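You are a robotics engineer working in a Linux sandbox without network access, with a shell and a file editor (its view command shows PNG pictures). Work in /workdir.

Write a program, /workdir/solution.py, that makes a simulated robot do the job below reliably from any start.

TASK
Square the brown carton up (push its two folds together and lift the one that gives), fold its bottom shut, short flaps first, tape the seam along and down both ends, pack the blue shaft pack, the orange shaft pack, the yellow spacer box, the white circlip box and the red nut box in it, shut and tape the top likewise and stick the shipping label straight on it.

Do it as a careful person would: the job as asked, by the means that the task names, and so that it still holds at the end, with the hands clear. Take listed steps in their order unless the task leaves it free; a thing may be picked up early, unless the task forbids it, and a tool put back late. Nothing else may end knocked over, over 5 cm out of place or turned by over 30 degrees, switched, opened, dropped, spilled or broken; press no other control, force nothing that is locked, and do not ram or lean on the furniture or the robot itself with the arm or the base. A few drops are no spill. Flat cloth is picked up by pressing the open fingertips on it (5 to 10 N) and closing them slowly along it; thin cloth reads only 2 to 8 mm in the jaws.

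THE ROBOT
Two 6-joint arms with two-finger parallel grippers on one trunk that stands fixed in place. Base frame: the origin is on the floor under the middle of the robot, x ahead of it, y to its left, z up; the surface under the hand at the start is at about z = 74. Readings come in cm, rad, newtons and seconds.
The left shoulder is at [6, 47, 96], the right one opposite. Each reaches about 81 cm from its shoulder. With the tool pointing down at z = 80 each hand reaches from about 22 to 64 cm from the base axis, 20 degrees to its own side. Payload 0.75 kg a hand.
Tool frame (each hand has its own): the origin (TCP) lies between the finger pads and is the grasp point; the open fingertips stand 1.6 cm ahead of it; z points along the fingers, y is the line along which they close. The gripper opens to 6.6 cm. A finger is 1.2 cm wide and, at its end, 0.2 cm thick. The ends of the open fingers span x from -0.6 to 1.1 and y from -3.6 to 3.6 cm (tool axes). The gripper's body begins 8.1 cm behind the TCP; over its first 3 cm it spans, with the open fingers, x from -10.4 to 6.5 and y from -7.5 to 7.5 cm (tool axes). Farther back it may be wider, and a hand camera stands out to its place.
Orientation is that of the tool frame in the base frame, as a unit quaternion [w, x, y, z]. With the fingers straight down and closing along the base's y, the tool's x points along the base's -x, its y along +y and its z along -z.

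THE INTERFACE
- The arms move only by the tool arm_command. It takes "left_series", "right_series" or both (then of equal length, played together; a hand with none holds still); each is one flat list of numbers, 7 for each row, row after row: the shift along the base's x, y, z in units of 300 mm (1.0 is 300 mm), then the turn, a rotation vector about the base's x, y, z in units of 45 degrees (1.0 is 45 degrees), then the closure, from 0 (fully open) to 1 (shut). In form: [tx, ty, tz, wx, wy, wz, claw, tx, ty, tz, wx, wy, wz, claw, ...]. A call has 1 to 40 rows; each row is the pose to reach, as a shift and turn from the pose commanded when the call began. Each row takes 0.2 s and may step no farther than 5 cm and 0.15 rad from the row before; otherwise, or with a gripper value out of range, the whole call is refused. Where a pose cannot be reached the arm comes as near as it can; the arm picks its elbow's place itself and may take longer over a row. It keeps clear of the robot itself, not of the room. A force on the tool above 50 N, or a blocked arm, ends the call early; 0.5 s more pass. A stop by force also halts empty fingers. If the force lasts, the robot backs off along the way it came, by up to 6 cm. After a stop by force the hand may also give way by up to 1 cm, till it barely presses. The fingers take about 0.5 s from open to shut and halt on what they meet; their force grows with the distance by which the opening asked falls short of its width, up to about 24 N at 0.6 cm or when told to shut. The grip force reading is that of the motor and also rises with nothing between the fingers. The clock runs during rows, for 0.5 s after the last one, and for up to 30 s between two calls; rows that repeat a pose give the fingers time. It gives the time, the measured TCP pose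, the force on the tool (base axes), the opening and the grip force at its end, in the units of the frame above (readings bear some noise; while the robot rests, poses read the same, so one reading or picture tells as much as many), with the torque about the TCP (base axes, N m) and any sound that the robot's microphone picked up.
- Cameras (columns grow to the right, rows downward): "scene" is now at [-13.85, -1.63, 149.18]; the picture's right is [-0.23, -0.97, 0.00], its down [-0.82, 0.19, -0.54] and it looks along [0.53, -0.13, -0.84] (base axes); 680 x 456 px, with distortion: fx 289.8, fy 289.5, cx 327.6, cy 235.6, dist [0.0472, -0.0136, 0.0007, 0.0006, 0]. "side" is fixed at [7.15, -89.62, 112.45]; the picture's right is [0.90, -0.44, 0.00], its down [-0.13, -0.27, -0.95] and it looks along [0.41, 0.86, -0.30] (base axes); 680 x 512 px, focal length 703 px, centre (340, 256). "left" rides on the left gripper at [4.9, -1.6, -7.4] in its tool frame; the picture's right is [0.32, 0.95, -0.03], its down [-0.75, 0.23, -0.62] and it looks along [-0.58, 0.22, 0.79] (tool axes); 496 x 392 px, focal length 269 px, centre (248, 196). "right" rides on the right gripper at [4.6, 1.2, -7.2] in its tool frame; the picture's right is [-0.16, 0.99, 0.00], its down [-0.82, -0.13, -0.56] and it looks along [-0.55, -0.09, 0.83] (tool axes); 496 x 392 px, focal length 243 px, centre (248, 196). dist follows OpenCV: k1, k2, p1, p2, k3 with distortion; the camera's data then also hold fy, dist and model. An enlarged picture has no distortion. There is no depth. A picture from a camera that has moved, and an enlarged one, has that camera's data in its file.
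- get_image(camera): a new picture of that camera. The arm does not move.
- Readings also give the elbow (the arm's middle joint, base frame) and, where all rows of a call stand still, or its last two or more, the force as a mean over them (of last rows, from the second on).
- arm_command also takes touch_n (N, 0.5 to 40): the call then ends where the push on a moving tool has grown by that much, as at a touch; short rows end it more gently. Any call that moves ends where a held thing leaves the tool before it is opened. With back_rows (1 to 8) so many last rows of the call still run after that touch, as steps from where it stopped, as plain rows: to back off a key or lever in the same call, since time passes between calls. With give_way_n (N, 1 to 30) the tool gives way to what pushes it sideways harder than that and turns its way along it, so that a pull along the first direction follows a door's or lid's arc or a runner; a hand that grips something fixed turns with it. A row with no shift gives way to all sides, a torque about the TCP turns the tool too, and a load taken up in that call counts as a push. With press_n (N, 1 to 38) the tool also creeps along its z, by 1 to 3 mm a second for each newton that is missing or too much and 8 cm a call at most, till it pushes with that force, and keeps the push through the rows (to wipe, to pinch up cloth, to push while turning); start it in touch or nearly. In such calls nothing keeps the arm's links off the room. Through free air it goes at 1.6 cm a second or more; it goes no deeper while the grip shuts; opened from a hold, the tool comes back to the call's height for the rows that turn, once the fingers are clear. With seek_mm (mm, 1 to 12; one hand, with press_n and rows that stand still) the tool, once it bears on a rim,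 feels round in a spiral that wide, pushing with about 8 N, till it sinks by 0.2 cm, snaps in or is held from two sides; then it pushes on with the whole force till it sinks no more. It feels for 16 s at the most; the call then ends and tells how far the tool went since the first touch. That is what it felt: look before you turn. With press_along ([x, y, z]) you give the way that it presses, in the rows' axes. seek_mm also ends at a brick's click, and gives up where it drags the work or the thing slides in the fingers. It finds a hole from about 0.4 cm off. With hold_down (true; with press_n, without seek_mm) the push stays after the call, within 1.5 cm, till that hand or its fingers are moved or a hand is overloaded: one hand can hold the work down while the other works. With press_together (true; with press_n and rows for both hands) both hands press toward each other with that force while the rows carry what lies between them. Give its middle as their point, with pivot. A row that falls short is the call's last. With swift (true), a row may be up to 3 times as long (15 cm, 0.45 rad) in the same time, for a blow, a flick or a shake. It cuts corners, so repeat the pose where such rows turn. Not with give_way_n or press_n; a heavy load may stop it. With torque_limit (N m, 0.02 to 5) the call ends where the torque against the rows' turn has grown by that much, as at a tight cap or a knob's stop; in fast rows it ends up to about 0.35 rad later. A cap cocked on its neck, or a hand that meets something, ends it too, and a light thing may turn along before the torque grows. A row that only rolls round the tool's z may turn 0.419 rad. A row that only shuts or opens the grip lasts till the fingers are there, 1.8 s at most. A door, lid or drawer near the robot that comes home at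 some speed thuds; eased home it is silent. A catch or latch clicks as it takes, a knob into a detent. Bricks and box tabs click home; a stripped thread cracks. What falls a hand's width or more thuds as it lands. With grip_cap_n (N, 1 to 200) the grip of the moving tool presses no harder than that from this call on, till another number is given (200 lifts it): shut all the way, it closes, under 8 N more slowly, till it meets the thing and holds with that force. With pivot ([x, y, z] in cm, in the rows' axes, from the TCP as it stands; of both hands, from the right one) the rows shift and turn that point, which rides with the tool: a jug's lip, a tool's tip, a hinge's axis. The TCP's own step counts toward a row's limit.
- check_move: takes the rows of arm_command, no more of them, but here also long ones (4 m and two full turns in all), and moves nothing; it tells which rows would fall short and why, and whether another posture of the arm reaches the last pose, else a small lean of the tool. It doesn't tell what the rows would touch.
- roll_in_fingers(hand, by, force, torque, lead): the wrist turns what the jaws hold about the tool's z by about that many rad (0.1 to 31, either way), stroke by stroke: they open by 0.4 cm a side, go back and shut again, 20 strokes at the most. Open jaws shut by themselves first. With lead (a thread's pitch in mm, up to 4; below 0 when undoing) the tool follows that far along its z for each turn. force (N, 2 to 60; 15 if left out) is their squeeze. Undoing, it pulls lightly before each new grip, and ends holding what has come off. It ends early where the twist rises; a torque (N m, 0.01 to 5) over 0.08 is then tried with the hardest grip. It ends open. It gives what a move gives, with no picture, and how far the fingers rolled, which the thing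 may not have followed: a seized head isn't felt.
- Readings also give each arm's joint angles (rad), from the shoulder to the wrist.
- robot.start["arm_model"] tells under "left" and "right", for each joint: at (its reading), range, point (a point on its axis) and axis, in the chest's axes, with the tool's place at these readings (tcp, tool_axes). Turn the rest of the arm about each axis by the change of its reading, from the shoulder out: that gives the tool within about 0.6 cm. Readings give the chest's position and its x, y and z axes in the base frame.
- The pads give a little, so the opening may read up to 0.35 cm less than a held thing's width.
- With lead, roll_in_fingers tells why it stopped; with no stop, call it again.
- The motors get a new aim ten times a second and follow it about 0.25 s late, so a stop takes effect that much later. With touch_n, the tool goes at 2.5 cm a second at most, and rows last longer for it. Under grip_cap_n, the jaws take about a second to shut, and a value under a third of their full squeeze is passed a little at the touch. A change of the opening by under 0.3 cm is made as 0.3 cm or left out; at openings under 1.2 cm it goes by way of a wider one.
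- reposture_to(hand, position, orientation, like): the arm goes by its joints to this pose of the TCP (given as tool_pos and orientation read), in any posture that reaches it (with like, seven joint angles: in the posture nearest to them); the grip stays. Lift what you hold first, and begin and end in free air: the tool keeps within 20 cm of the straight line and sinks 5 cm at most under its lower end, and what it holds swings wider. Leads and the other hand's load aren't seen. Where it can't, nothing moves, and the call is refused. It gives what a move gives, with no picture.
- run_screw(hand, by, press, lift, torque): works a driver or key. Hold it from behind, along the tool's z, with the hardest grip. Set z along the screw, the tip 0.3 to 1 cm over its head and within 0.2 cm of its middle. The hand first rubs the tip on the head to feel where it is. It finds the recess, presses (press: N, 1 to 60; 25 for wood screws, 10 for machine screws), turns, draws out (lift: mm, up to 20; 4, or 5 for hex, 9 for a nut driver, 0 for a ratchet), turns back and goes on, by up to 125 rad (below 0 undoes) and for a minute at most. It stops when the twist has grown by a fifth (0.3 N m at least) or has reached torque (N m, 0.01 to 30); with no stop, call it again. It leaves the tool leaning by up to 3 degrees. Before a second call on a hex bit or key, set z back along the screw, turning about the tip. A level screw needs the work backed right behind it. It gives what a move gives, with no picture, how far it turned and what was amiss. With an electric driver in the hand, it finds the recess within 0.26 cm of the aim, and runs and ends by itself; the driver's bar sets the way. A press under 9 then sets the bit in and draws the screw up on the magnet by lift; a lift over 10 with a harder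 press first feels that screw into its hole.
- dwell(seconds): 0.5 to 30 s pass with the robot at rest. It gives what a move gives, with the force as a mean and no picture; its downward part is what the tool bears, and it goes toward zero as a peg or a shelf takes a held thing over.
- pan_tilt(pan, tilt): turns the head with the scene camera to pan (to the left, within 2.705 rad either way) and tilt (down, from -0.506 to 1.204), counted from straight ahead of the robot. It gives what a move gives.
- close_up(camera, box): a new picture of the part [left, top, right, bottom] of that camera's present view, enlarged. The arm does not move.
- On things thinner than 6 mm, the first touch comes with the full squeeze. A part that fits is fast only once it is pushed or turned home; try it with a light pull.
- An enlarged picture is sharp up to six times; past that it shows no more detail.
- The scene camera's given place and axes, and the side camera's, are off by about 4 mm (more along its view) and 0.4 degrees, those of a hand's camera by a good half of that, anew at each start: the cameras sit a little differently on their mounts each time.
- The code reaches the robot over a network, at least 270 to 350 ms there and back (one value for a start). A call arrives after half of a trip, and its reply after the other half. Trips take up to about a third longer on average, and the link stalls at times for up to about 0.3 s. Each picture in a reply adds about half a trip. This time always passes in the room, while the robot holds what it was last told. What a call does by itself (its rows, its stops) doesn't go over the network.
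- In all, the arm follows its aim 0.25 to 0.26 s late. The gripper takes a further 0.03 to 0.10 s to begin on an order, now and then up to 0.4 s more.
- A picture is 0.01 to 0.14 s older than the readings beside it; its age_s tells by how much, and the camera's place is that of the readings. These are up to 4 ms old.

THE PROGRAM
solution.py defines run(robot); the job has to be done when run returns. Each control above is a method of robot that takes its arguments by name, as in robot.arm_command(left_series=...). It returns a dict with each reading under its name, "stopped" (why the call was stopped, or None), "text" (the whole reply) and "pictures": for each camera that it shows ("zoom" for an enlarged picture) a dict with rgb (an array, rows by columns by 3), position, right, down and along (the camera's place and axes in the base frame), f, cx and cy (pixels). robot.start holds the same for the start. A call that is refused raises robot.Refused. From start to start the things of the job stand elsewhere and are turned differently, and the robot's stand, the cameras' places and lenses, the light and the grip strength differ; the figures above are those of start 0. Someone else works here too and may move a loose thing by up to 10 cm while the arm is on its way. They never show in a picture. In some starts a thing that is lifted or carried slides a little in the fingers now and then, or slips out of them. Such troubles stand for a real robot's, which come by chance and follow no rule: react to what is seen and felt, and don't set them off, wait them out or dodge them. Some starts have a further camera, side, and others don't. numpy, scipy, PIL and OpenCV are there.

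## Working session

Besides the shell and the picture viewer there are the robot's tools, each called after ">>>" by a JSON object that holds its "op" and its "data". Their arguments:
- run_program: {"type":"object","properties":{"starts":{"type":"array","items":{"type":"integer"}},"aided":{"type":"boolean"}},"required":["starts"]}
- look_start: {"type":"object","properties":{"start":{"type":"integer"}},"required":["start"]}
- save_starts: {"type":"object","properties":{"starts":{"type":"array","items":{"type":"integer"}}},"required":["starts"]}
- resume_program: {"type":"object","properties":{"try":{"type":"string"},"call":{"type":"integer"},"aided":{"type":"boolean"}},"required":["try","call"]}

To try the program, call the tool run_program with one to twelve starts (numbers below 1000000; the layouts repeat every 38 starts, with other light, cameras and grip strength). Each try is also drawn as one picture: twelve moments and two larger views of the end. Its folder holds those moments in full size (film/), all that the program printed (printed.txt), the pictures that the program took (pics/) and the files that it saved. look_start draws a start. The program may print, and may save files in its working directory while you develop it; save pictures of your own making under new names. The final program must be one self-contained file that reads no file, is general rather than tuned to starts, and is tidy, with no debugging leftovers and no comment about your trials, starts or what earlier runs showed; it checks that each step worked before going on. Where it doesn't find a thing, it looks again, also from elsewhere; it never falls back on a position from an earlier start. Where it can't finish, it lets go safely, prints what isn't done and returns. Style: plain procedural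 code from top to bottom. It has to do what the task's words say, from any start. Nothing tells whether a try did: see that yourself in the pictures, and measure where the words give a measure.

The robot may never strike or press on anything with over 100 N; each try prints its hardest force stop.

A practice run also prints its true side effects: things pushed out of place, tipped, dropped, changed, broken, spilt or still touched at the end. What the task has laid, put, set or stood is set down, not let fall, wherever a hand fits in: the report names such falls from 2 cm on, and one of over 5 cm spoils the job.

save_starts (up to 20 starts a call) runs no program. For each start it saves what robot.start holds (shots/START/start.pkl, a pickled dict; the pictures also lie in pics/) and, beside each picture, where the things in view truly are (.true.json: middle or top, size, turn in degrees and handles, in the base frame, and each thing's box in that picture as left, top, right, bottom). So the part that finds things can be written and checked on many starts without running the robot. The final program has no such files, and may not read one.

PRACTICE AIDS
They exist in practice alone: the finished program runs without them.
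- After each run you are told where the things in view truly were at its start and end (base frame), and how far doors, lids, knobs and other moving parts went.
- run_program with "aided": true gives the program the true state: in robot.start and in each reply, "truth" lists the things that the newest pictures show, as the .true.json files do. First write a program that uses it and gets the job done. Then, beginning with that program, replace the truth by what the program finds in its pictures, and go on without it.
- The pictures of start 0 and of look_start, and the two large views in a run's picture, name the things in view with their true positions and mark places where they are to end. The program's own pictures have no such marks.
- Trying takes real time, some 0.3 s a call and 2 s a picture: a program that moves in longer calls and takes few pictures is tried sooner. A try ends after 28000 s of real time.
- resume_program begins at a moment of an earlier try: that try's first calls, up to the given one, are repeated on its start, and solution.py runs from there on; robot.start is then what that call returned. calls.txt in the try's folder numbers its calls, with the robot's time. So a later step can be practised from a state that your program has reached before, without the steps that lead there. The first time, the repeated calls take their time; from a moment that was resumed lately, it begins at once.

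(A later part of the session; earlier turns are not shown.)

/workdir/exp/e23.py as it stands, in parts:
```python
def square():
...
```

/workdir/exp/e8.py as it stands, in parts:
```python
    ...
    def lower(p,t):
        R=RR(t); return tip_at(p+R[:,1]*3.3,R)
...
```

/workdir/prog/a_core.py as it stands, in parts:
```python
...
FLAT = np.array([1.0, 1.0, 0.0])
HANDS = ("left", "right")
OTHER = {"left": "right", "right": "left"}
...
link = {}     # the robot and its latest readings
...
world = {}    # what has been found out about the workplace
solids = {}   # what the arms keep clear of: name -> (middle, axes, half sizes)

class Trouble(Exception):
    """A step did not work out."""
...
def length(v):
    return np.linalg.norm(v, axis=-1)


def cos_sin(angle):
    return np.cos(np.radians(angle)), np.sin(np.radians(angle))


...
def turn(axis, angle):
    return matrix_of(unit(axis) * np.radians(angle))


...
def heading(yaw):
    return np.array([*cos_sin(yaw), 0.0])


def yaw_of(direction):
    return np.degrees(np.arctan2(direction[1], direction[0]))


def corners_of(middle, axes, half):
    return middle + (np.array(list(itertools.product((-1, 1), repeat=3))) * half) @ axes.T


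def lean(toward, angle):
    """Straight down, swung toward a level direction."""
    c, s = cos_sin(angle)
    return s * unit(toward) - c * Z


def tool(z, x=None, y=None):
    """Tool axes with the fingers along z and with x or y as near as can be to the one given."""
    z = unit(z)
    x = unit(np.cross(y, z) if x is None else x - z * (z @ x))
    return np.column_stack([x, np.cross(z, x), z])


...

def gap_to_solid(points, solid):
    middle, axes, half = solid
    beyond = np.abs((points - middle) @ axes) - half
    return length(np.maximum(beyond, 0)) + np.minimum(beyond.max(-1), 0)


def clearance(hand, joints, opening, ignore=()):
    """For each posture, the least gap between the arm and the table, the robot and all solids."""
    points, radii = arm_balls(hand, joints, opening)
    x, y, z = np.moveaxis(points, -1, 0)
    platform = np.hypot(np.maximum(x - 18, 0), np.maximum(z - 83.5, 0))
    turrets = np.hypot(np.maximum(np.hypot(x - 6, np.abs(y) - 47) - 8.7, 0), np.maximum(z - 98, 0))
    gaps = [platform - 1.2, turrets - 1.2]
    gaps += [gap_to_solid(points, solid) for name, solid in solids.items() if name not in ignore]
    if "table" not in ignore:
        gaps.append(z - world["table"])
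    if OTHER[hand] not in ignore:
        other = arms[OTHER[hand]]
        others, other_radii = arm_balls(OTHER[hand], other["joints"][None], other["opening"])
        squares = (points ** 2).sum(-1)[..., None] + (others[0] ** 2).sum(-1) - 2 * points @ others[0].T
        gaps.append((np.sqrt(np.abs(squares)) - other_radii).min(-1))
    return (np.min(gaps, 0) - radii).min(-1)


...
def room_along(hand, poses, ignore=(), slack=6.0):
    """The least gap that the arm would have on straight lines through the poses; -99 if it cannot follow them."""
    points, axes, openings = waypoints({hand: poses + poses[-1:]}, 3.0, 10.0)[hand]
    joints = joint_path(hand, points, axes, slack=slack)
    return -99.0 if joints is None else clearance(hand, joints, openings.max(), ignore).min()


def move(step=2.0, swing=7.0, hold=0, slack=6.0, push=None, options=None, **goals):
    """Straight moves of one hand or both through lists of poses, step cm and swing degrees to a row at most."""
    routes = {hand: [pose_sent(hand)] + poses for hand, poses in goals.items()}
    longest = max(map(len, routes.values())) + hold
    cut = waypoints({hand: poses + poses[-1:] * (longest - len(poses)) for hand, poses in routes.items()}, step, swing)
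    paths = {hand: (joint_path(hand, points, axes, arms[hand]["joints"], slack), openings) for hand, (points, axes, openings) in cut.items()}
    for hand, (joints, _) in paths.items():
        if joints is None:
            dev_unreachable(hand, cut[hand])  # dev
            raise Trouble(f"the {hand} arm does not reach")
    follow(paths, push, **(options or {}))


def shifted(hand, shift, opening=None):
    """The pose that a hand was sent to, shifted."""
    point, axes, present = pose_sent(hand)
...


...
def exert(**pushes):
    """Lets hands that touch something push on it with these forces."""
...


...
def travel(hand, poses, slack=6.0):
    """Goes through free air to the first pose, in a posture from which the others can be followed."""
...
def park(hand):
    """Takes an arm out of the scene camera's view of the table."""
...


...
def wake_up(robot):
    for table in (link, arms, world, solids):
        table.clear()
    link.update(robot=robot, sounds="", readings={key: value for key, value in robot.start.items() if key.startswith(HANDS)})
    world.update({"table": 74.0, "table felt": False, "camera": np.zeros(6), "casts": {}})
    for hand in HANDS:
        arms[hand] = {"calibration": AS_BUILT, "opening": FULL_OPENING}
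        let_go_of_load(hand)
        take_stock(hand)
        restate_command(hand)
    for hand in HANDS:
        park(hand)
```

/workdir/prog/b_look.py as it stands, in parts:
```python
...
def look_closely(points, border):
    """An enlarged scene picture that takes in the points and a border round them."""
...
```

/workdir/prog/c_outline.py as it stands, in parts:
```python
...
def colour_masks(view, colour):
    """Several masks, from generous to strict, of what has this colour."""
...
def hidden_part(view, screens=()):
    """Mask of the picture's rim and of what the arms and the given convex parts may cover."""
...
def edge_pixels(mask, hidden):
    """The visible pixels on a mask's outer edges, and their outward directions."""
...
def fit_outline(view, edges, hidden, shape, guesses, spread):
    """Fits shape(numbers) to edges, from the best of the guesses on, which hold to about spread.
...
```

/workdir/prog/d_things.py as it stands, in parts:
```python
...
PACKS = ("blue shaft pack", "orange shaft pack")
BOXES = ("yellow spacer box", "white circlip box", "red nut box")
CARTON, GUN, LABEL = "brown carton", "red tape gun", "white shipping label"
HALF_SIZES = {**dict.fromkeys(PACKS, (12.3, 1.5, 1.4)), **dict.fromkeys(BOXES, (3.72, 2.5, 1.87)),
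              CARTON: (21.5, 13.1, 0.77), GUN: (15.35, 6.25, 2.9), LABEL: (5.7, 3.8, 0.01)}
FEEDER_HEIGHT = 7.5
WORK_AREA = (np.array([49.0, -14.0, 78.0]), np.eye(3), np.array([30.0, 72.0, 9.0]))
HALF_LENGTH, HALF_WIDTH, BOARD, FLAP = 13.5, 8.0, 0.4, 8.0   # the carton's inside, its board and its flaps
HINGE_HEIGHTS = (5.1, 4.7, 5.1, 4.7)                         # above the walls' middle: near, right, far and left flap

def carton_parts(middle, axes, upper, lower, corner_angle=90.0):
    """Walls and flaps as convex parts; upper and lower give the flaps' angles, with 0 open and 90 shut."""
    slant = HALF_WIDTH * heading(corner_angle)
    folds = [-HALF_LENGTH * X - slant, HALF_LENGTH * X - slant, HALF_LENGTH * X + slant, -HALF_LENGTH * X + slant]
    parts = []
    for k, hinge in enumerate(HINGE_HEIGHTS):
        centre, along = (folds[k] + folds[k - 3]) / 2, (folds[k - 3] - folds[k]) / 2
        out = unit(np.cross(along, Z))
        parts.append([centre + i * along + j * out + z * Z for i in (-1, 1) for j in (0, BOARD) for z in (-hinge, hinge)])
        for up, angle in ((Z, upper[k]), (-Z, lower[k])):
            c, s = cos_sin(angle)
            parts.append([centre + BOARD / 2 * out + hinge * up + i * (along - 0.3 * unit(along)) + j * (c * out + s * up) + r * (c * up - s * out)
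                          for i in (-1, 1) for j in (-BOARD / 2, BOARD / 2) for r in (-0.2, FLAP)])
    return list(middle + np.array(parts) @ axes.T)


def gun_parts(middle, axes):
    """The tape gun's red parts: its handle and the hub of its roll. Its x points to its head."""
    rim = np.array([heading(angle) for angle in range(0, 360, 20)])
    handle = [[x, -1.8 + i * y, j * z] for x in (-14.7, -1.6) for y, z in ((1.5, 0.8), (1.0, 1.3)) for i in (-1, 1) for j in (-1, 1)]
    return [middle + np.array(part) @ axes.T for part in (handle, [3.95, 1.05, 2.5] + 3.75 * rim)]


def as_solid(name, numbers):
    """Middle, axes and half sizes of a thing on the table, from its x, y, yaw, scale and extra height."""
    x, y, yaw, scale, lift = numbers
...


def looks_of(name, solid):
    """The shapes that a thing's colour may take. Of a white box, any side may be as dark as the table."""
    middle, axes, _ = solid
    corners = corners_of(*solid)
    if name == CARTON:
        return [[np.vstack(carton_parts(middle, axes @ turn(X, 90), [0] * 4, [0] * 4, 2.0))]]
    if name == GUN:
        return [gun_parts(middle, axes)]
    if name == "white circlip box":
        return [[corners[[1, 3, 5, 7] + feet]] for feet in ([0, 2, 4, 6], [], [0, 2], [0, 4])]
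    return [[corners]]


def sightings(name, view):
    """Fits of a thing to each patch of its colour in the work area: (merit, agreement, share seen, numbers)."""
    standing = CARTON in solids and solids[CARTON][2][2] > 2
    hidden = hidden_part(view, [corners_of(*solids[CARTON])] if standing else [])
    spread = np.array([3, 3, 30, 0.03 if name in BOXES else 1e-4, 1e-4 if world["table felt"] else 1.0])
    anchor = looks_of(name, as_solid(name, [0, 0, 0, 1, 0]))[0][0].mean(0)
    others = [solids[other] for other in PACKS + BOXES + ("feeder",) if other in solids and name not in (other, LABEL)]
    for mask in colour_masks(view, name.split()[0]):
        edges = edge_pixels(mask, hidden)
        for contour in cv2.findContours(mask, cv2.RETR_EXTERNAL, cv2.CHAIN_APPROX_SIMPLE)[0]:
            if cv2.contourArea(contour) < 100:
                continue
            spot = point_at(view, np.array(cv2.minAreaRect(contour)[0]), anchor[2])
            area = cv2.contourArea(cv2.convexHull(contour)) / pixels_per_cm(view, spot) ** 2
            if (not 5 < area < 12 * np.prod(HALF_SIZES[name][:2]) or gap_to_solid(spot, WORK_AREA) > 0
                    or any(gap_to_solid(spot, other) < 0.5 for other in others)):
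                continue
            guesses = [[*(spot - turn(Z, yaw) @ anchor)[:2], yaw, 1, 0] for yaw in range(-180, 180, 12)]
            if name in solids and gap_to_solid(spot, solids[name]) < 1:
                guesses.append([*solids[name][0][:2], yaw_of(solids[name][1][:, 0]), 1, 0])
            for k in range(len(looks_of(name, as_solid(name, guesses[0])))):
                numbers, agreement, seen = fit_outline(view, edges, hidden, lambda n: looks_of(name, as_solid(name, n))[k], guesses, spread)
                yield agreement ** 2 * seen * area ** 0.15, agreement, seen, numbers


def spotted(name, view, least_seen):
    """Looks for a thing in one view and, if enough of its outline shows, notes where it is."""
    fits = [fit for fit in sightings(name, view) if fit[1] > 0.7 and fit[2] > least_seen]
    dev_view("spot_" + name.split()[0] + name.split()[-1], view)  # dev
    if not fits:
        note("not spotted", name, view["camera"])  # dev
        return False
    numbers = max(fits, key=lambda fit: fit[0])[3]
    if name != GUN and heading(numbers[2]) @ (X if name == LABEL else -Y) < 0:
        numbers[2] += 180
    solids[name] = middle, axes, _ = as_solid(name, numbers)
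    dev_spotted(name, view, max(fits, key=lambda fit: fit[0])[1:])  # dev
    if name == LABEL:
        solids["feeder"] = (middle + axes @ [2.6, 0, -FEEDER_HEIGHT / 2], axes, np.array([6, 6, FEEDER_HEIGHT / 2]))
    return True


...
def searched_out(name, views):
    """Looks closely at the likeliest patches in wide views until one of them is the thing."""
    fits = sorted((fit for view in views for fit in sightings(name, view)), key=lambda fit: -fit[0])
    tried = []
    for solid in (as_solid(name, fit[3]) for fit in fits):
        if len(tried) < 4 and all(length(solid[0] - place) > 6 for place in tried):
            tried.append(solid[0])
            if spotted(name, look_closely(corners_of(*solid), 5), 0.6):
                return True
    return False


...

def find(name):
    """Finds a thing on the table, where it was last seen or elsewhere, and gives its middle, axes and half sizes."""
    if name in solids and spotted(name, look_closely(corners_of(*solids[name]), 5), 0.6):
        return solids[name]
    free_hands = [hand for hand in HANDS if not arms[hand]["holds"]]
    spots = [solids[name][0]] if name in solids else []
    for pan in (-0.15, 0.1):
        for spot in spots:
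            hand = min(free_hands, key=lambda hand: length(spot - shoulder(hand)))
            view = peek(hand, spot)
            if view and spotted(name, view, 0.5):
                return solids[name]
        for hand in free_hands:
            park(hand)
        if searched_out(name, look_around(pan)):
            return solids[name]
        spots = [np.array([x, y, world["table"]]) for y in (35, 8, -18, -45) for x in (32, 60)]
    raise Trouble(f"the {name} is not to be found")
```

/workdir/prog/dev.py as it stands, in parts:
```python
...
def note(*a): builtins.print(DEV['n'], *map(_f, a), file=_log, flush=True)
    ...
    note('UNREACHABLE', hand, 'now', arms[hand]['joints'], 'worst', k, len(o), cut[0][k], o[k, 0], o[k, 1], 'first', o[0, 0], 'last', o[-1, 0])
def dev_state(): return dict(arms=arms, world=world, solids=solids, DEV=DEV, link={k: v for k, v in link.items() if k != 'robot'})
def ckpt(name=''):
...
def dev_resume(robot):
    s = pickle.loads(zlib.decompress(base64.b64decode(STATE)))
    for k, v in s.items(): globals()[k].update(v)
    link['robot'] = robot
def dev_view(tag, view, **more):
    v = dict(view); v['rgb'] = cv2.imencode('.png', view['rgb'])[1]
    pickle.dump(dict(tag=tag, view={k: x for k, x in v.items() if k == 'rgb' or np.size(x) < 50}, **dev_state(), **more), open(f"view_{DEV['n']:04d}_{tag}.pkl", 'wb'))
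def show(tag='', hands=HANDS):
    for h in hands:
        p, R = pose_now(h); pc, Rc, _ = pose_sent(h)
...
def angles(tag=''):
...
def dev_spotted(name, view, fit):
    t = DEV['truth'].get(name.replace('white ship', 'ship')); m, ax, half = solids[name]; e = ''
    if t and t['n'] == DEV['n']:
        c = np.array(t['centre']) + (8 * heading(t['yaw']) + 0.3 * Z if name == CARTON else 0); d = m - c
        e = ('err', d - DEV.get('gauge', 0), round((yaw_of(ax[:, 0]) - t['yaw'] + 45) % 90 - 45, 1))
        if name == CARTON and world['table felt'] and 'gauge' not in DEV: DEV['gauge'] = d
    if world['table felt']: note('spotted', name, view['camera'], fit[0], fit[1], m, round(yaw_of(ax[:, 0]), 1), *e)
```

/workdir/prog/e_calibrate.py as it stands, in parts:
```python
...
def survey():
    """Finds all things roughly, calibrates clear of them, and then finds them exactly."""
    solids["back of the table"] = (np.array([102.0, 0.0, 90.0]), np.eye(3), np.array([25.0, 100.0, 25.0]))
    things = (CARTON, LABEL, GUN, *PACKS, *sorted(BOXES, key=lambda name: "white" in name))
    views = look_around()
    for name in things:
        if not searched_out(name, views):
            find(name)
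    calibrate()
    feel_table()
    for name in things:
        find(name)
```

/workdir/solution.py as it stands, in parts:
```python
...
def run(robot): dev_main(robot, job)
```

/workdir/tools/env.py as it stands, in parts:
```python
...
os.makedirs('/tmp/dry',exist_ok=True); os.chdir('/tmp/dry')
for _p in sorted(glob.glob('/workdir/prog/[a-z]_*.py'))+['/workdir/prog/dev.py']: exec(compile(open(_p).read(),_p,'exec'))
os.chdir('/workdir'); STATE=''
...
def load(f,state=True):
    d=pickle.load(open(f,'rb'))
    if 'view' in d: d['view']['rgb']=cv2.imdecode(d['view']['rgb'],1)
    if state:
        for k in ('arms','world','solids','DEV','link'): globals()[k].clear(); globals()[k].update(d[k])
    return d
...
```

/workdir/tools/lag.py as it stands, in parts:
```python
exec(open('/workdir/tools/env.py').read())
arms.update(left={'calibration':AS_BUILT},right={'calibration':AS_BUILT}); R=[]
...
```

```bash
cd /workdir && python3 - <<'E'
s=open('prog/d_things.py').read()
s=s.replace('return [[np.vstack(carton_parts(middle, axes @ turn(X, 90), [0] * 4, [0] * 4, 2.0))]]','return [carton_parts(middle, axes @ turn(X, 90), OPEN, OPEN, 2.0)]')
s=s.replace('''    anchor = looks_of(name, as_solid(name, [0, 0, 0, 1, 0]))[0][0].mean(0)
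''','''    anchor = np.vstack(looks_of(name, as_solid(name, [0, 0, 0, 1, 0]))[0][:1 if name == GUN else None]).mean(0)
''')
s=s.replace('''

def carton_parts''','''OPEN, SHUT = (0, 0, 0, 0), (90, 90, 90, 90)                  # the angles of these flaps
MAT = 0.2


def carton_parts''',1).replace("upper and lower give the flaps' angles, with 0 open and 90 shut","upper and lower give the flaps' angles")
open('prog/d_things.py','w').write(s)
s=open('prog/a_core.py').read()
s=s.replace('''def move(step''','''def roomiest(hand, options, route, ignore=(), enough=1.5):
    """The first of the options whose route(*option) leaves the arm enough room, or else the one that leaves most."""
    rooms = []
    for option in options:
        rooms.append((room_along(hand, route(*option), ignore), option))
        if rooms[-1][0] >= enough:
            break
    room, option = max(rooms, key=lambda pair: pair[0])
    note("roomiest", hand, room, option)  # dev
    if room < -1:
        raise Trouble(f"the {hand} hand has no room")
    return option


def move(step''')
open('prog/a_core.py','w').write(s)
E
cat > prog/f_square.py <<'E'
# ------------------------------------------------------------------ squaring the carton

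def fit_carton(shape, guesses, spread):
    """Fits one of the carton's shapes to a new picture."""
    for border in (5, 14):
        view = look_closely(np.vstack([part for guess in guesses for part in shape(guess)]), border)
        hidden = hidden_part(view)
        numbers, agreement, seen = max((fit_outline(view, edge_pixels(mask, hidden), hidden, shape, guesses, np.array(spread))
                                        for mask in colour_masks(view, "brown")), key=lambda fit: fit[1] * fit[2])
        dev_view("carton", view, parts=shape(numbers), guesses=guesses)  # dev
        note("carton fit", numbers, agreement, seen); angles()  # dev
        if agreement > 0.7 and seen > 0.3:
            return numbers
        shifts = [np.pad(shift, (0, len(spread) - 3)) for shift in itertools.product(range(-9, 10, 3), range(-9, 10, 3), (-15, 0, 15))]
        guesses = [guess + shift for guess in guesses[len(guesses) // 6::max(len(guesses) // 3, 1)] for shift in shifts]
    raise Trouble("the carton is not as expected")


def lying_frame(x, y, yaw, corner_angle, tilt=0.0):
    """Middle and axes of the carton while it lies on a long wall with its left fold at x, y."""
    axes = turn(Z, yaw) @ turn(Y, -tilt) @ turn(X, 90)
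    return [x, y, world["table"] + MAT + BOARD] + axes @ (HALF_LENGTH * X + HALF_WIDTH * heading(corner_angle)), axes


def see_lying(fold, u, angles_to_try, tilts=(0,)):
    """Gives the lying carton's left fold, its u and the angle at that fold."""
    x, y, yaw, angle, _ = fit_carton(lambda n: carton_parts(*lying_frame(*n), OPEN, OPEN, n[3]),
                                     [np.array([*fold[:2], yaw_of(u), angle, tilt]) for angle in angles_to_try for tilt in tilts],
                                     [2, 2, 8, 15, 0.3 + max(tilts)])
    return np.array([x, y, fold[2]]), heading(yaw), angle


def square_up():
    """Pushes the flat carton's folds together, lifts the right one, and folds it on until it stays square."""
    middle, axes, _ = find(CARTON)
    u, slide = axes[:, 0], 7.0
    fold = (middle - 21.5 * u) * FLAT + (world["table"] + MAT + BOARD) * Z

    def stop_at(along, up, slant, swivel):
        toward = turn(Z, swivel) @ u
        return fold + (along - 0.5) * u + up * Z, tool(lean(toward, slant), x=toward), 0

    def lifter_at(angle, along, slant, up=0.0):
        c, s = cos_sin(angle)
        tip = fold + (along + 2 * HALF_LENGTH + 2 * HALF_WIDTH * c + 0.5 + 0.3 * s) * u + (2 * HALF_WIDTH * s - 0.55 + up) * Z
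        return tip, tool(lean(-u, slant), x=-u), 3.3

    near_work = (CARTON, "table", "left", "right")
    slant, swivel = roomiest("left", sorted(itertools.product((22, 17, 28, 34, 40, 46), (0, 20, -20, 40)), key=lambda o: abs(o[0] - 22) + abs(o[1]) / 2),
                             lambda slant, swivel: [stop_at(-1.5, 6, slant, swivel), stop_at(-1.5, 0, slant, swivel),
                                                    stop_at(slide, 0, max(slant, 34), swivel)], near_work)
    right_slant, = roomiest("right", [(22,), (18,), (14,), (10,)], lambda slant: [lifter_at(2, 1.5, slant, 6), lifter_at(2, 1.5, slant)], near_work)
    travel("left", [stop_at(-1.5, 6, slant, swivel), stop_at(slide, 0, slant, swivel)])
    travel("right", [lifter_at(2, 1.5, right_slant, 6), lifter_at(2, 0, right_slant), lifter_at(90, slide, 22), lifter_at(150, slide, 32)])
    move(left=[stop_at(-1.5, 1.5, slant, swivel)], right=[lifter_at(2, 1.5, right_slant, 1.5)])
    move(step=0.6, left=[stop_at(-1.2, 0, slant, swivel), stop_at(0, 0, slant, swivel)], right=[lifter_at(2, 1.2, right_slant), lifter_at(2, 0, right_slant)])
    show("down")  # dev
    exert(left=12 * u, right=-12 * u)
    show("push")  # dev
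    move(step=0.5, right=[lifter_at(16, 0.3, right_slant)])
    for force in (17, 22, 27):
        show("lift")  # dev
        if see_lying(fold, u, (2, 9, 16, 24), (0, 5))[2] > 9:
            break
        exert(left=force * u, right=-force * u)
    move(step=1, push={"left": 4 * u, "right": -4 * u}, left=[stop_at(0, 0, slant, swivel)], right=[lifter_at(24, 0, right_slant)])
    steps = [(angle, (angle - 24) / 66) for angle in range(30, 91, 6)]
    move(step=1, left=[stop_at(slide * t, 0.5 * t, slant + t * max(34 - slant, 0), swivel) for _, t in steps],
         right=[lifter_at(angle, slide * t, right_slant + t * (22 - right_slant)) for angle, t in steps])
    show("up"); see_lying(fold + slide * u, u, (2, 45, 70, 90))  # dev
    exert(left=0 * u, right=-3 * u - 3 * Z)
    move(left=[shifted("left", Z - 2 * u), shifted("left", 20 * Z - 14 * u)])
    park("left")
    fold, u, angle = see_lying(fold + slide * u, u, (2, 45, 70, 90))
    for top in (120, 135, 150):
        move(step=1, right=[lifter_at(a, 0, 22 + (a - 90) / 6) for a in range(top - 25 if top == 120 else top - 10, top + 1, 5)])
        show("over", ["right"]); see_lying(fold, u, (90, 105, top))  # dev
    move(step=1, push={"right": 0 * Z}, right=[lifter_at(a, 0, 22 + (a - 90) / 6, 0.5) for a in range(145, 99, -5)])
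    move(right=[shifted("right", 1.5 * Z + 4 * u), shifted("right", 10 * Z + 15 * u)])
    fold, u, angle = see_lying(fold, u, (60, 75, 90, 105))
E
cat > exp/f3.py <<'E'
def job(robot):
    square_up()
E
python3 tools/build.py exp/f3.py 062_start21 193; cat > tools/l.sh <<'E'
#!/bin/bash
# l.sh [n dirs] [grep -v pattern]: logs of the last run(s)
cd /workdir; for R in $(ls -dt runs/* | head -${1:-1} | sort); do echo "== $R"; grep -Ev "${2:-^$}" $R/log.txt | cut -c1-${W:-260}; tail -3 $R/printed.txt; done
E
chmod +x tools/l.sh
```

```text
(no output)
```

>>> {"op": "resume_program", "data": {"try": "062_start21", "call": 193, "aided": true}}

```text
start 21: the program ran to its end; ended at 407 s after 1 calls; force stops 0; side effects: none; picture: runs/063_start21/film.png
truly, at the start (base frame, cm): brown carton middle [48.3, -5.8, 73.6], turned -93.0 degrees; blue shaft pack middle [67.6, 14.1, 74.7], turned -85.0 degrees; brown carton inside top [43.9, -5.6, 81.8], turned -93.0 degrees; orange shaft pack middle [69.9, -18.0, 74.7], turned -90.0 degrees; yellow spacer box middle [33.0, 18.1, 75.1], turned -167.0 degrees; white circlip box middle [37.0, 27.0, 75.1], turned -19.0 degrees; red nut box middle [37.2, 37.3, 75.1], turned 32.0 degrees; shipping label middle [50.6, 33.3, 80.8], turned -114.0 degrees; brown carton front bottom flap middle [39.2, -5.3, 73.6], turned to 0.0 degrees (shut 90.0, open 0.0); brown carton back bottom flap middle [38.5, -21.3, 74.6], turned to 0.0 degrees (shut 90.0, open 0.0); brown carton left bottom flap middle [39.9, 0.1, 74.3], turned to 0.0 degrees (shut 90.0, open 0.0); label feeder middle [53.0, 32.2, 77.0], turned -114.0 degrees; brown carton back wall middle [47.6, -21.7, 74.6], turned to 178.0 degrees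 (shut 90.0, open 0.0); brown carton left wall middle [48.6, -0.3, 74.3], turned to 2.0 degrees (shut 90.0, open 0.0); brown carton front top flap middle [57.5, -6.2, 73.6], turned to 0.0 degrees (shut 90.0, open 0.0); brown carton back top flap middle [56.7, -22.2, 74.6], turned to 0.0 degrees (shut 90.0, open 0.0)
truly, at the end (base frame, cm): brown carton middle [48.4, -6.0, 73.6], turned -93.0 degrees; blue shaft pack middle [67.6, 14.1, 74.7], turned -85.0 degrees; brown carton inside top [44.0, -5.8, 81.8], turned -93.0 degrees; orange shaft pack middle [69.9, -18.0, 74.7], turned -90.0 degrees; yellow spacer box middle [33.0, 18.1, 75.1], turned -167.0 degrees; white circlip box middle [37.0, 27.0, 75.1], turned -19.0 degrees; red nut box middle [37.2, 37.3, 75.1], turned 32.0 degrees; shipping label middle [50.6, 33.3, 80.8], turned -114.0 degrees
truly, parts that move: brown carton front bottom flap turns from 90 (shut) to 0 (open) degrees: 0 at the start, 0 to 0 on the way, 0 at the end; brown carton back bottom flap turns from 90 (shut) to 0 (open) degrees: 0 at the start, 0 to 0 on the way, 0 at the end; brown carton left bottom flap turns from 90 (shut) to 0 (open) degrees: 0 at the start, 0 to 0 on the way, 0 at the end; brown carton back wall turns from 90 (shut) to 0 (open) degrees: 178 at the start, 178 to 178 on the way, 178 at the end; brown carton left wall turns from 90 (shut) to 0 (open) degrees: 2 at the start, 2 to 2 on the way, 2 at the end; brown carton front top flap turns from 90 (shut) to 0 (open) degrees: 0 at the start, 0 to 0 on the way, 0 at the end; brown carton back top flap turns from 90 (shut) to 0 (open) degrees: 0 at the start, 0 to 0 on the way, 0 at the end; brown carton left top flap turns from 90 (shut) to 0 (open) degrees: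 0 at the start, 0 to 0 on the way, 0 at the end
```

```bash
cd /workdir && tools/l.sh
```

```text
== runs/063_start21
194 spotted brown carton scene 0.99 0.99 [ 47.96 -13.95  73.98] -92.90 err [-0.04  0.    0.  ] 0.10
194 roomiest left 2.33 (17 0)
194 roomiest right -1.20 (10)
194 CRASH Trouble the right hand has no room (job:1135 square_up:1045 roomiest:411)
194 CKPT end t 400.20 cpu 2.93
```

```bash
cd /workdir && python3 - <<'E'
import re
s=open('prog/a_core.py').read()
s=s.replace('''solids = {}   # what the arms keep clear of: name -> (middle, axes, half sizes)''','''things = {}   # where each thing was last seen, as a block: (middle, axes, half sizes)
solids = {}   # what the arms keep clear of: name -> list of blocks''')
s=s.replace('''(np.array(list(itertools.product((-1, 1), repeat=3))) * half) @ axes.T''','''CUBE * half @ axes.T''')
s=s.replace('''HANDS = (''','''CUBE = np.array(list(itertools.product((-1.0, 1.0), repeat=3)))
HANDS = (''',1)
a=s.index('def gap_to_solid'); b=s.index('def clearance')
s=s[:a]+'''def gap_to(points, blocks):
    """How far each point is from the nearest of the blocks; below zero inside."""
    if not blocks:
        return np.full(np.shape(points)[:-1], np.inf)
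    middles, axes, halves = (np.array(part, float) for part in zip(*blocks))
    beyond = np.abs((np.reshape(points, (1, -1, 3)) - middles[:, None]) @ axes) - halves[:, None]
    return (length(np.maximum(beyond, 0)) + np.minimum(beyond.max(-1), 0)).min(0).reshape(np.shape(points)[:-1])


'''+s[b:]
s=s.replace('''    gaps = [platform - 1.2, turrets - 1.2]
    gaps += [gap_to_solid(points, solid) for name, solid in solids.items() if name not in ignore]
''','''    gaps = [platform - 1.2, turrets - 1.2, gap_to(points, [block for name in solids if name not in ignore for block in solids[name]])]
''')
s=s.replace('(link, arms, world, solids)','(link, arms, world, things, solids)')
open('prog/a_core.py','w').write(s)

s=open('prog/d_things.py').read()
a=s.index('def carton_parts'); b=s.index('def gun_parts')
s=s[:a]+'''def carton_blocks(middle, axes, upper, lower, corner_angle=90.0):
    """Each wall with its upper and its lower flap; upper and lower give the flaps' angles."""
    slant, blocks = heading(corner_angle), []
    for k, (along, hinge) in enumerate(zip((X, slant, -X, -slant), HINGE_HEIGHTS)):
        half, out = (HALF_LENGTH, HALF_WIDTH)[k % 2], np.array([along[1], -along[0], 0])
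        centre = (-HALF_WIDTH * slant, HALF_LENGTH * X, HALF_WIDTH * slant, -HALF_LENGTH * X)[k] + BOARD / 2 * out
        blocks.append((centre, [along, out, Z], [half, BOARD / 2, hinge]))
        for up, angle in ((Z, upper[k]), (-Z, lower[k])):
            c, s = cos_sin(angle)
            blocks.append((centre + hinge * up + (FLAP / 2 - 0.1) * (c * up - s * out), [along, c * out + s * up, c * up - s * out],
                           [half - 0.3, BOARD / 2, FLAP / 2 + 0.1]))
    return [(middle + axes @ centre, axes @ np.transpose(rows), np.array(half)) for centre, rows, half in blocks]


def as_parts(blocks):
    return [corners_of(*block) for block in blocks]


def gun_blocks(middle, axes):
    """The tape gun's handle, head and roll. Its x points to its head."""
    blocks = [([-8.15, -1.8, 0], 0, [6.6, 1.5, 1.3]), ([12, -3.6, 0], 0, [3.7, 2.8, 2.9])]
    blocks += [(GUN_HUB, yaw, [5.4, 2.2, 2.9]) for yaw in (0, 45, 90, 135)]
    return [(middle + axes @ centre, axes @ turn(Z, yaw), np.array(half)) for centre, yaw, half in blocks]


'''+s[b:]
s=s.replace(''' of its roll. Its x points to its head."""''',''' of its roll."""''').replace('[3.95, 1.05, 2.5] + 3.75 * rim','GUN_HUB + 2.5 * Z + 3.75 * rim')
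s=s.replace('MAT = 0.2\n','MAT = 0.2\nGUN_HUB = np.array([3.95, 1.05, 0.0])\n')
s=s.replace('[carton_parts(middle, axes @ turn(X, 90), OPEN, OPEN, 2.0)]','[as_parts(carton_blocks(middle, axes @ turn(X, 90), OPEN, OPEN, 2.0))]')
s=s.replace('as_solid','as_block').replace('def looks_of(name, solid)','def looks_of(name, block)').replace('middle, axes, _ = solid\n    corners = corners_of(*solid)','middle, axes, _ = block\n    corners = corners_of(*block)')
s=s.replace('''    standing = CARTON in solids and solids[CARTON][2][2] > 2
    hidden = hidden_part(view, [corners_of(*solids[CARTON])] if standing else [])
''','''    hidden = hidden_part(view, as_parts(solids.get(CARTON, []) if name != CARTON else []))
''')
s=s.replace('''others = [solids[other] for other in PACKS + BOXES + ("feeder",) if other in solids and name not in (other, LABEL)]''','''others = [block for other in PACKS + BOXES + (LABEL,) if other != name for block in solids.get(other, [])]''')
s=s.replace('''            if (not 5 < area < 12 * np.prod(HALF_SIZES[name][:2]) or gap_to_solid(spot, WORK_AREA) > 0
                    or any(gap_to_solid(spot, other) < 0.5 for other in others)):''','''            if not 5 < area < 12 * np.prod(HALF_SIZES[name][:2]) or gap_to(spot, [WORK_AREA]) > 0 or gap_to(spot, others) < 0.5:''')
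s=s.replace('''if name in solids and gap_to_solid(spot, solids[name]) < 1:
                guesses.append([*solids[name][0][:2], yaw_of(solids[name][1][:, 0]), 1, 0])''','''if name in things and gap_to(spot, [things[name]]) < 1:
                guesses.append([*things[name][0][:2], yaw_of(things[name][1][:, 0]), 1, 0])''')
a=s.index('    solids[name] = middle, axes, _'); b=s.index('    return True',a)
s=s[:a]+'''    note_place(name, as_block(name, numbers))
    dev_spotted(name, view, max(fits, key=lambda fit: fit[0])[1:])  # dev
'''+s[b:]
s=s.replace('''def spotted(''','''def note_place(name, block):
    things[name] = middle, axes, _ = block
    solids[name] = gun_blocks(middle, axes) if name == GUN else [block]
    if name == LABEL:
        solids[name].append((middle + axes @ [2.6, 0, -FEEDER_HEIGHT / 2], axes, np.array([6, 6, FEEDER_HEIGHT / 2])))


def spotted(''')
s=s.replace('for solid in (as_block','for block in (as_block').replace('length(solid[0] - place)','length(block[0] - place)').replace('tried.append(solid[0])','tried.append(block[0])').replace('corners_of(*solid), 5','corners_of(*block), 5')
a=s.index('def find(')
s=s[:a]+s[a:].replace('solids','things')
open('prog/d_things.py','w').write(s)
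s=open('prog/e_calibrate.py').read()
s=s.replace('= (np.array([102.0, 0.0, 90.0]), np.eye(3), np.array([25.0, 100.0, 25.0]))','= [([102, 0, 90], np.eye(3), [25, 100, 25])]')
open('prog/e_calibrate.py','w').write(s)
s=open('prog/f_square.py').read()
s=s.replace('''def fit_carton(shape, guesses, spread):
    """Fits one of the carton's shapes to a new picture."""
''','''def fit_carton(blocks, guesses, spread):
    """Fits blocks(numbers) to a new picture of the carton."""
    def shape(numbers):
        return as_parts(blocks(numbers))

''').replace('''seen > 0.3:
''','''seen > 0.3:
            solids[CARTON] = blocks(numbers)
''').replace('carton_parts(','carton_blocks(')
open('prog/f_square.py','w').write(s)
s=open('prog/dev.py').read()
s=s.replace("solids=solids,","solids=solids, things=things,").replace("m, ax, half = solids[name]","m, ax, half = things[name]")
s=s.replace("    link['robot'] = robot\n","""    link['robot'] = robot
    if not things:
        old = dict(solids); solids.clear()
        for n, b in old.items():
            if n != 'feeder': note_place(n, b)
""")
open('prog/dev.py','w').write(s)
s=open('tools/env.py').read()
s=s.replace("'solids','DEV','link'): globals()[k].clear(); globals()[k].update(d[k])","'solids','things','DEV','link'): globals()[k].clear(); globals()[k].update(d.get(k,{}))")
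open('tools/env.py','w').write(s)
E
grep -n "solid" prog/d_things.py | head -20; python3 tools/build.py exp/f3.py 062_start21 193
```

```text
71:    hidden = hidden_part(view, as_parts(solids.get(CARTON, []) if name != CARTON else []))
74:    others = [block for other in PACKS + BOXES + (LABEL,) if other != name for block in solids.get(other, [])]
94:    solids[name] = gun_blocks(middle, axes) if name == GUN else [block]
96:        solids[name].append((middle + axes @ [2.6, 0, -FEEDER_HEIGHT / 2], axes, np.array([6, 6, FEEDER_HEIGHT / 2])))
```

>>> {"op": "resume_program", "data": {"try": "062_start21", "call": 193, "aided": true}}

```text
start 21: the program ran to its end; ended at 465 s after 24 calls; force stops 0; side effects: none; picture: runs/064_start21/film.png
truly, at the start (base frame, cm): brown carton middle [48.3, -5.8, 73.6], turned -93.0 degrees; blue shaft pack middle [67.6, 14.1, 74.7], turned -85.0 degrees; brown carton inside top [43.9, -5.6, 81.8], turned -93.0 degrees; orange shaft pack middle [69.9, -18.0, 74.7], turned -90.0 degrees; yellow spacer box middle [33.0, 18.1, 75.1], turned -167.0 degrees; white circlip box middle [37.0, 27.0, 75.1], turned -19.0 degrees; red nut box middle [37.2, 37.3, 75.1], turned 32.0 degrees; shipping label middle [50.6, 33.3, 80.8], turned -114.0 degrees; brown carton front bottom flap middle [39.2, -5.3, 73.6], turned to 0.0 degrees (shut 90.0, open 0.0); brown carton back bottom flap middle [38.5, -21.3, 74.6], turned to 0.0 degrees (shut 90.0, open 0.0); brown carton left bottom flap middle [39.9, 0.1, 74.3], turned to 0.0 degrees (shut 90.0, open 0.0); label feeder middle [53.0, 32.2, 77.0], turned -114.0 degrees; brown carton back wall middle [47.6, -21.7, 74.6], turned to 178.0 degrees (shut 90.0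, open 0.0); brown carton left wall middle [48.6, -0.3, 74.3], turned to 2.0 degrees (shut 90.0, open 0.0); brown carton front top flap middle [57.5, -6.2, 73.6], turned to 0.0 degrees (shut 90.0, open 0.0); brown carton back top flap middle [56.7, -22.2, 74.6], turned to 0.0 degrees (shut 90.0, open 0.0)
truly, at the end (base frame, cm): brown carton middle [49.6, -9.7, 73.6], turned -93.0 degrees; blue shaft pack middle [67.6, 14.1, 74.7], turned -85.0 degrees; brown carton inside top [45.1, -9.5, 81.8], turned -93.0 degrees; orange shaft pack middle [69.9, -18.0, 74.7], turned -90.0 degrees; yellow spacer box middle [33.0, 18.1, 75.1], turned -167.0 degrees; white circlip box middle [37.0, 27.0, 75.1], turned -19.0 degrees; red nut box middle [37.2, 37.3, 75.1], turned 32.0 degrees; shipping label middle [50.6, 33.3, 80.8], turned -114.0 degrees; brown carton right wall middle [48.8, -23.3, 81.8], turned to 90.0 degrees (shut 90.0, open 0.0); brown carton right bottom flap middle [40.1, -22.9, 81.8], turned to -0.0 degrees (shut 90.0, open 0.0); brown carton right top flap middle [57.6, -23.8, 81.8], turned to -0.0 degrees (shut 90.0, open 0.0); red tape gun middle [59.8, -44.1, 76.2], turned 8.0 degrees; brown carton back wall middle [49.6, -9.7, 90.0], turned to 90.0 degrees (shut 90.0, open 0.0); brown carton back bottom flap middle [40.4, -9.2, 90.0], turned to 0.0 degrees (shut 90.0, open 0.0); brown carton back top flap middle [58.7, -10.1, 90.0], turned to 0.0 degrees (shut 90.0, open 0.0); brown carton front bottom flap middle [40.4, -9.2, 73.6], turned to 0.0 degrees (shut 90.0, open 0.0)
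truly, parts that move: brown carton front bottom flap turns from 90 (shut) to 0 (open) degrees: 0 at the start, 0 to 0 on the way, 0 at the end; brown carton back bottom flap turns from 90 (shut) to 0 (open) degrees: 0 at the start, 0 to 0 on the way, 0 at the end; brown carton left bottom flap turns from 90 (shut) to 0 (open) degrees: 0 at the start, 0 to 0 on the way, 0 at the end; brown carton back wall turns from 90 (shut) to 0 (open) degrees: 178 at the start, 45 to 178 on the way, 90 at the end; brown carton left wall turns from 90 (shut) to 0 (open) degrees: 2 at the start, 2 to 94.2 on the way, 92.2 at the end; brown carton front top flap turns from 90 (shut) to 0 (open) degrees: 0 at the start, 0 to 0 on the way, 0 at the end; brown carton back top flap turns from 90 (shut) to 0 (open) degrees: 0 at the start, 0 to 0 on the way, 0 at the end; brown carton left top flap turns from 90 (shut) to 0 (open) degrees: 0 at the start, 0 to 0 on the way, 0 at the end
```

```bash
cd /workdir && tools/l.sh
```

```text
== runs/064_start21
194 spotted brown carton scene 0.99 0.99 [ 47.96 -13.95  73.98] -92.90 err [-0.04  0.01  0.  ] 0.10
194 roomiest left 2.33 (17 0)
194 roomiest right 2.43 (22)
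198 down l p [49.15  8.3  73.6 ] dp [ 0.09  0.28 -0.21] dR [ 0.5  0.3 -0. ] F [-13.   11.2   1.9] w 0.0
198 down r p [ 46.94 -35.95  73.77] dp [ 0.09 -0.02 -0.05] dR [-0.1 -0.4 -0.3] F [-8.  -2.8  4.3] w 3.31
199 push l p [49.35  8.18 73.7 ] dp [ 0.29  0.16 -0.11] dR [ 0.5 -0.4 -0.2] F [8.  6.8 1.3] w 0.0
199 push r p [ 47.15 -35.95  73.75] dp [ 0.29 -0.03 -0.06] dR [-0.2 -0.4 -0.5] F [-10.1 -12.1   3.3] w 3.31
200 lift l p [49.27  8.09 73.7 ] dp [ 0.21  0.07 -0.11] dR [ 0.5 -0.4 -0.3] F [-1.4 11.8  1. ] w 0.0
200 lift r p [ 46.76 -35.63  77.62] dp [-0.11  0.05 -0.05] dR [-0.1  0.2  0.1] F [ -2.3 -10.1  -6.3] w 3.31
201 carton fit [ 49.27   7.48 -92.91  12.28   0.61] 0.98 0.91
201  carton (48.70 -6.00 73.80) -93.00 1  {backwall:166.9 leftwall:13.1}
203 up l p [48.59  0.94 74.19] dp [-0.12 -0.09 -0.12] dR [ 0.2  0.  -0.2] F [-8.7 10.8  3.1] w 0.0
203 up r p [ 47.34 -26.95  89.58] dp [0.05 0.29 0.32] dR [ 0.3 -0.3  0.2] F [-10.3  -4.7   1.9] w 3.31
204 carton fit [ 49.13   0.06 -92.92  93.09  -1.2 ] 0.89 0.80
204  carton (48.10 -13.30 74.20) -93.00 2  {backwall:86.1 leftwall:93.9 rightwall:93.9}
208 carton fit [ 48.82   0.15 -92.64  92.99  -1.13] 0.95 0.93
208  carton (48.20 -13.40 73.60) -93.00 0  {backwall:87.8 rightwall:92.2}
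209 over r p [ 47.86 -19.1   87.37] dp [-0.06  0.48  0.25] dR [ 0.5 -0.2 -0.4] F [-8.5 -3.5  3.3] w 3.31
210 carton fit [ 48.75   0.16 -92.73 122.42  -0.8 ] 0.91 0.87
210  carton (48.20 -13.40 73.60) -93.00 0  {backwall:58.0 rightwall:122.0}
211 over r p [ 48.07 -15.87  84.99] dp [0.   0.36 0.42] dR [ 0.4 -0.2  0. ] F [-8.5 -7.3  7.9] w 3.31
212 carton fit [ 48.93   0.61 -92.83 135.68  -0.71] 0.91 0.85
212  carton (48.30 -12.90 73.60) -93.00 0  {backwall:45.0 rightwall:135.0}
213 over r p [ 49.44 -12.92  85.07] dp [1.25 0.71 3.81] dR [ 3.  -2.8 -1.5] F [-13.2 -13.4  27.7] w 3.34
214 carton fit [ 50.13   3.55 -92.73 135.58  -0.72] 0.91 0.85
214  carton (49.60 -10.00 73.60) -93.00 0  {backwall:45.0 rightwall:135.0}
217 carton fit [ 50.18   3.88 -92.6   90.71  -1.03] 0.87 0.87
217  carton (49.60 -9.70 73.60) -93.00 0  {}
217 CKPT end t 463.80 cpu 4.46
```

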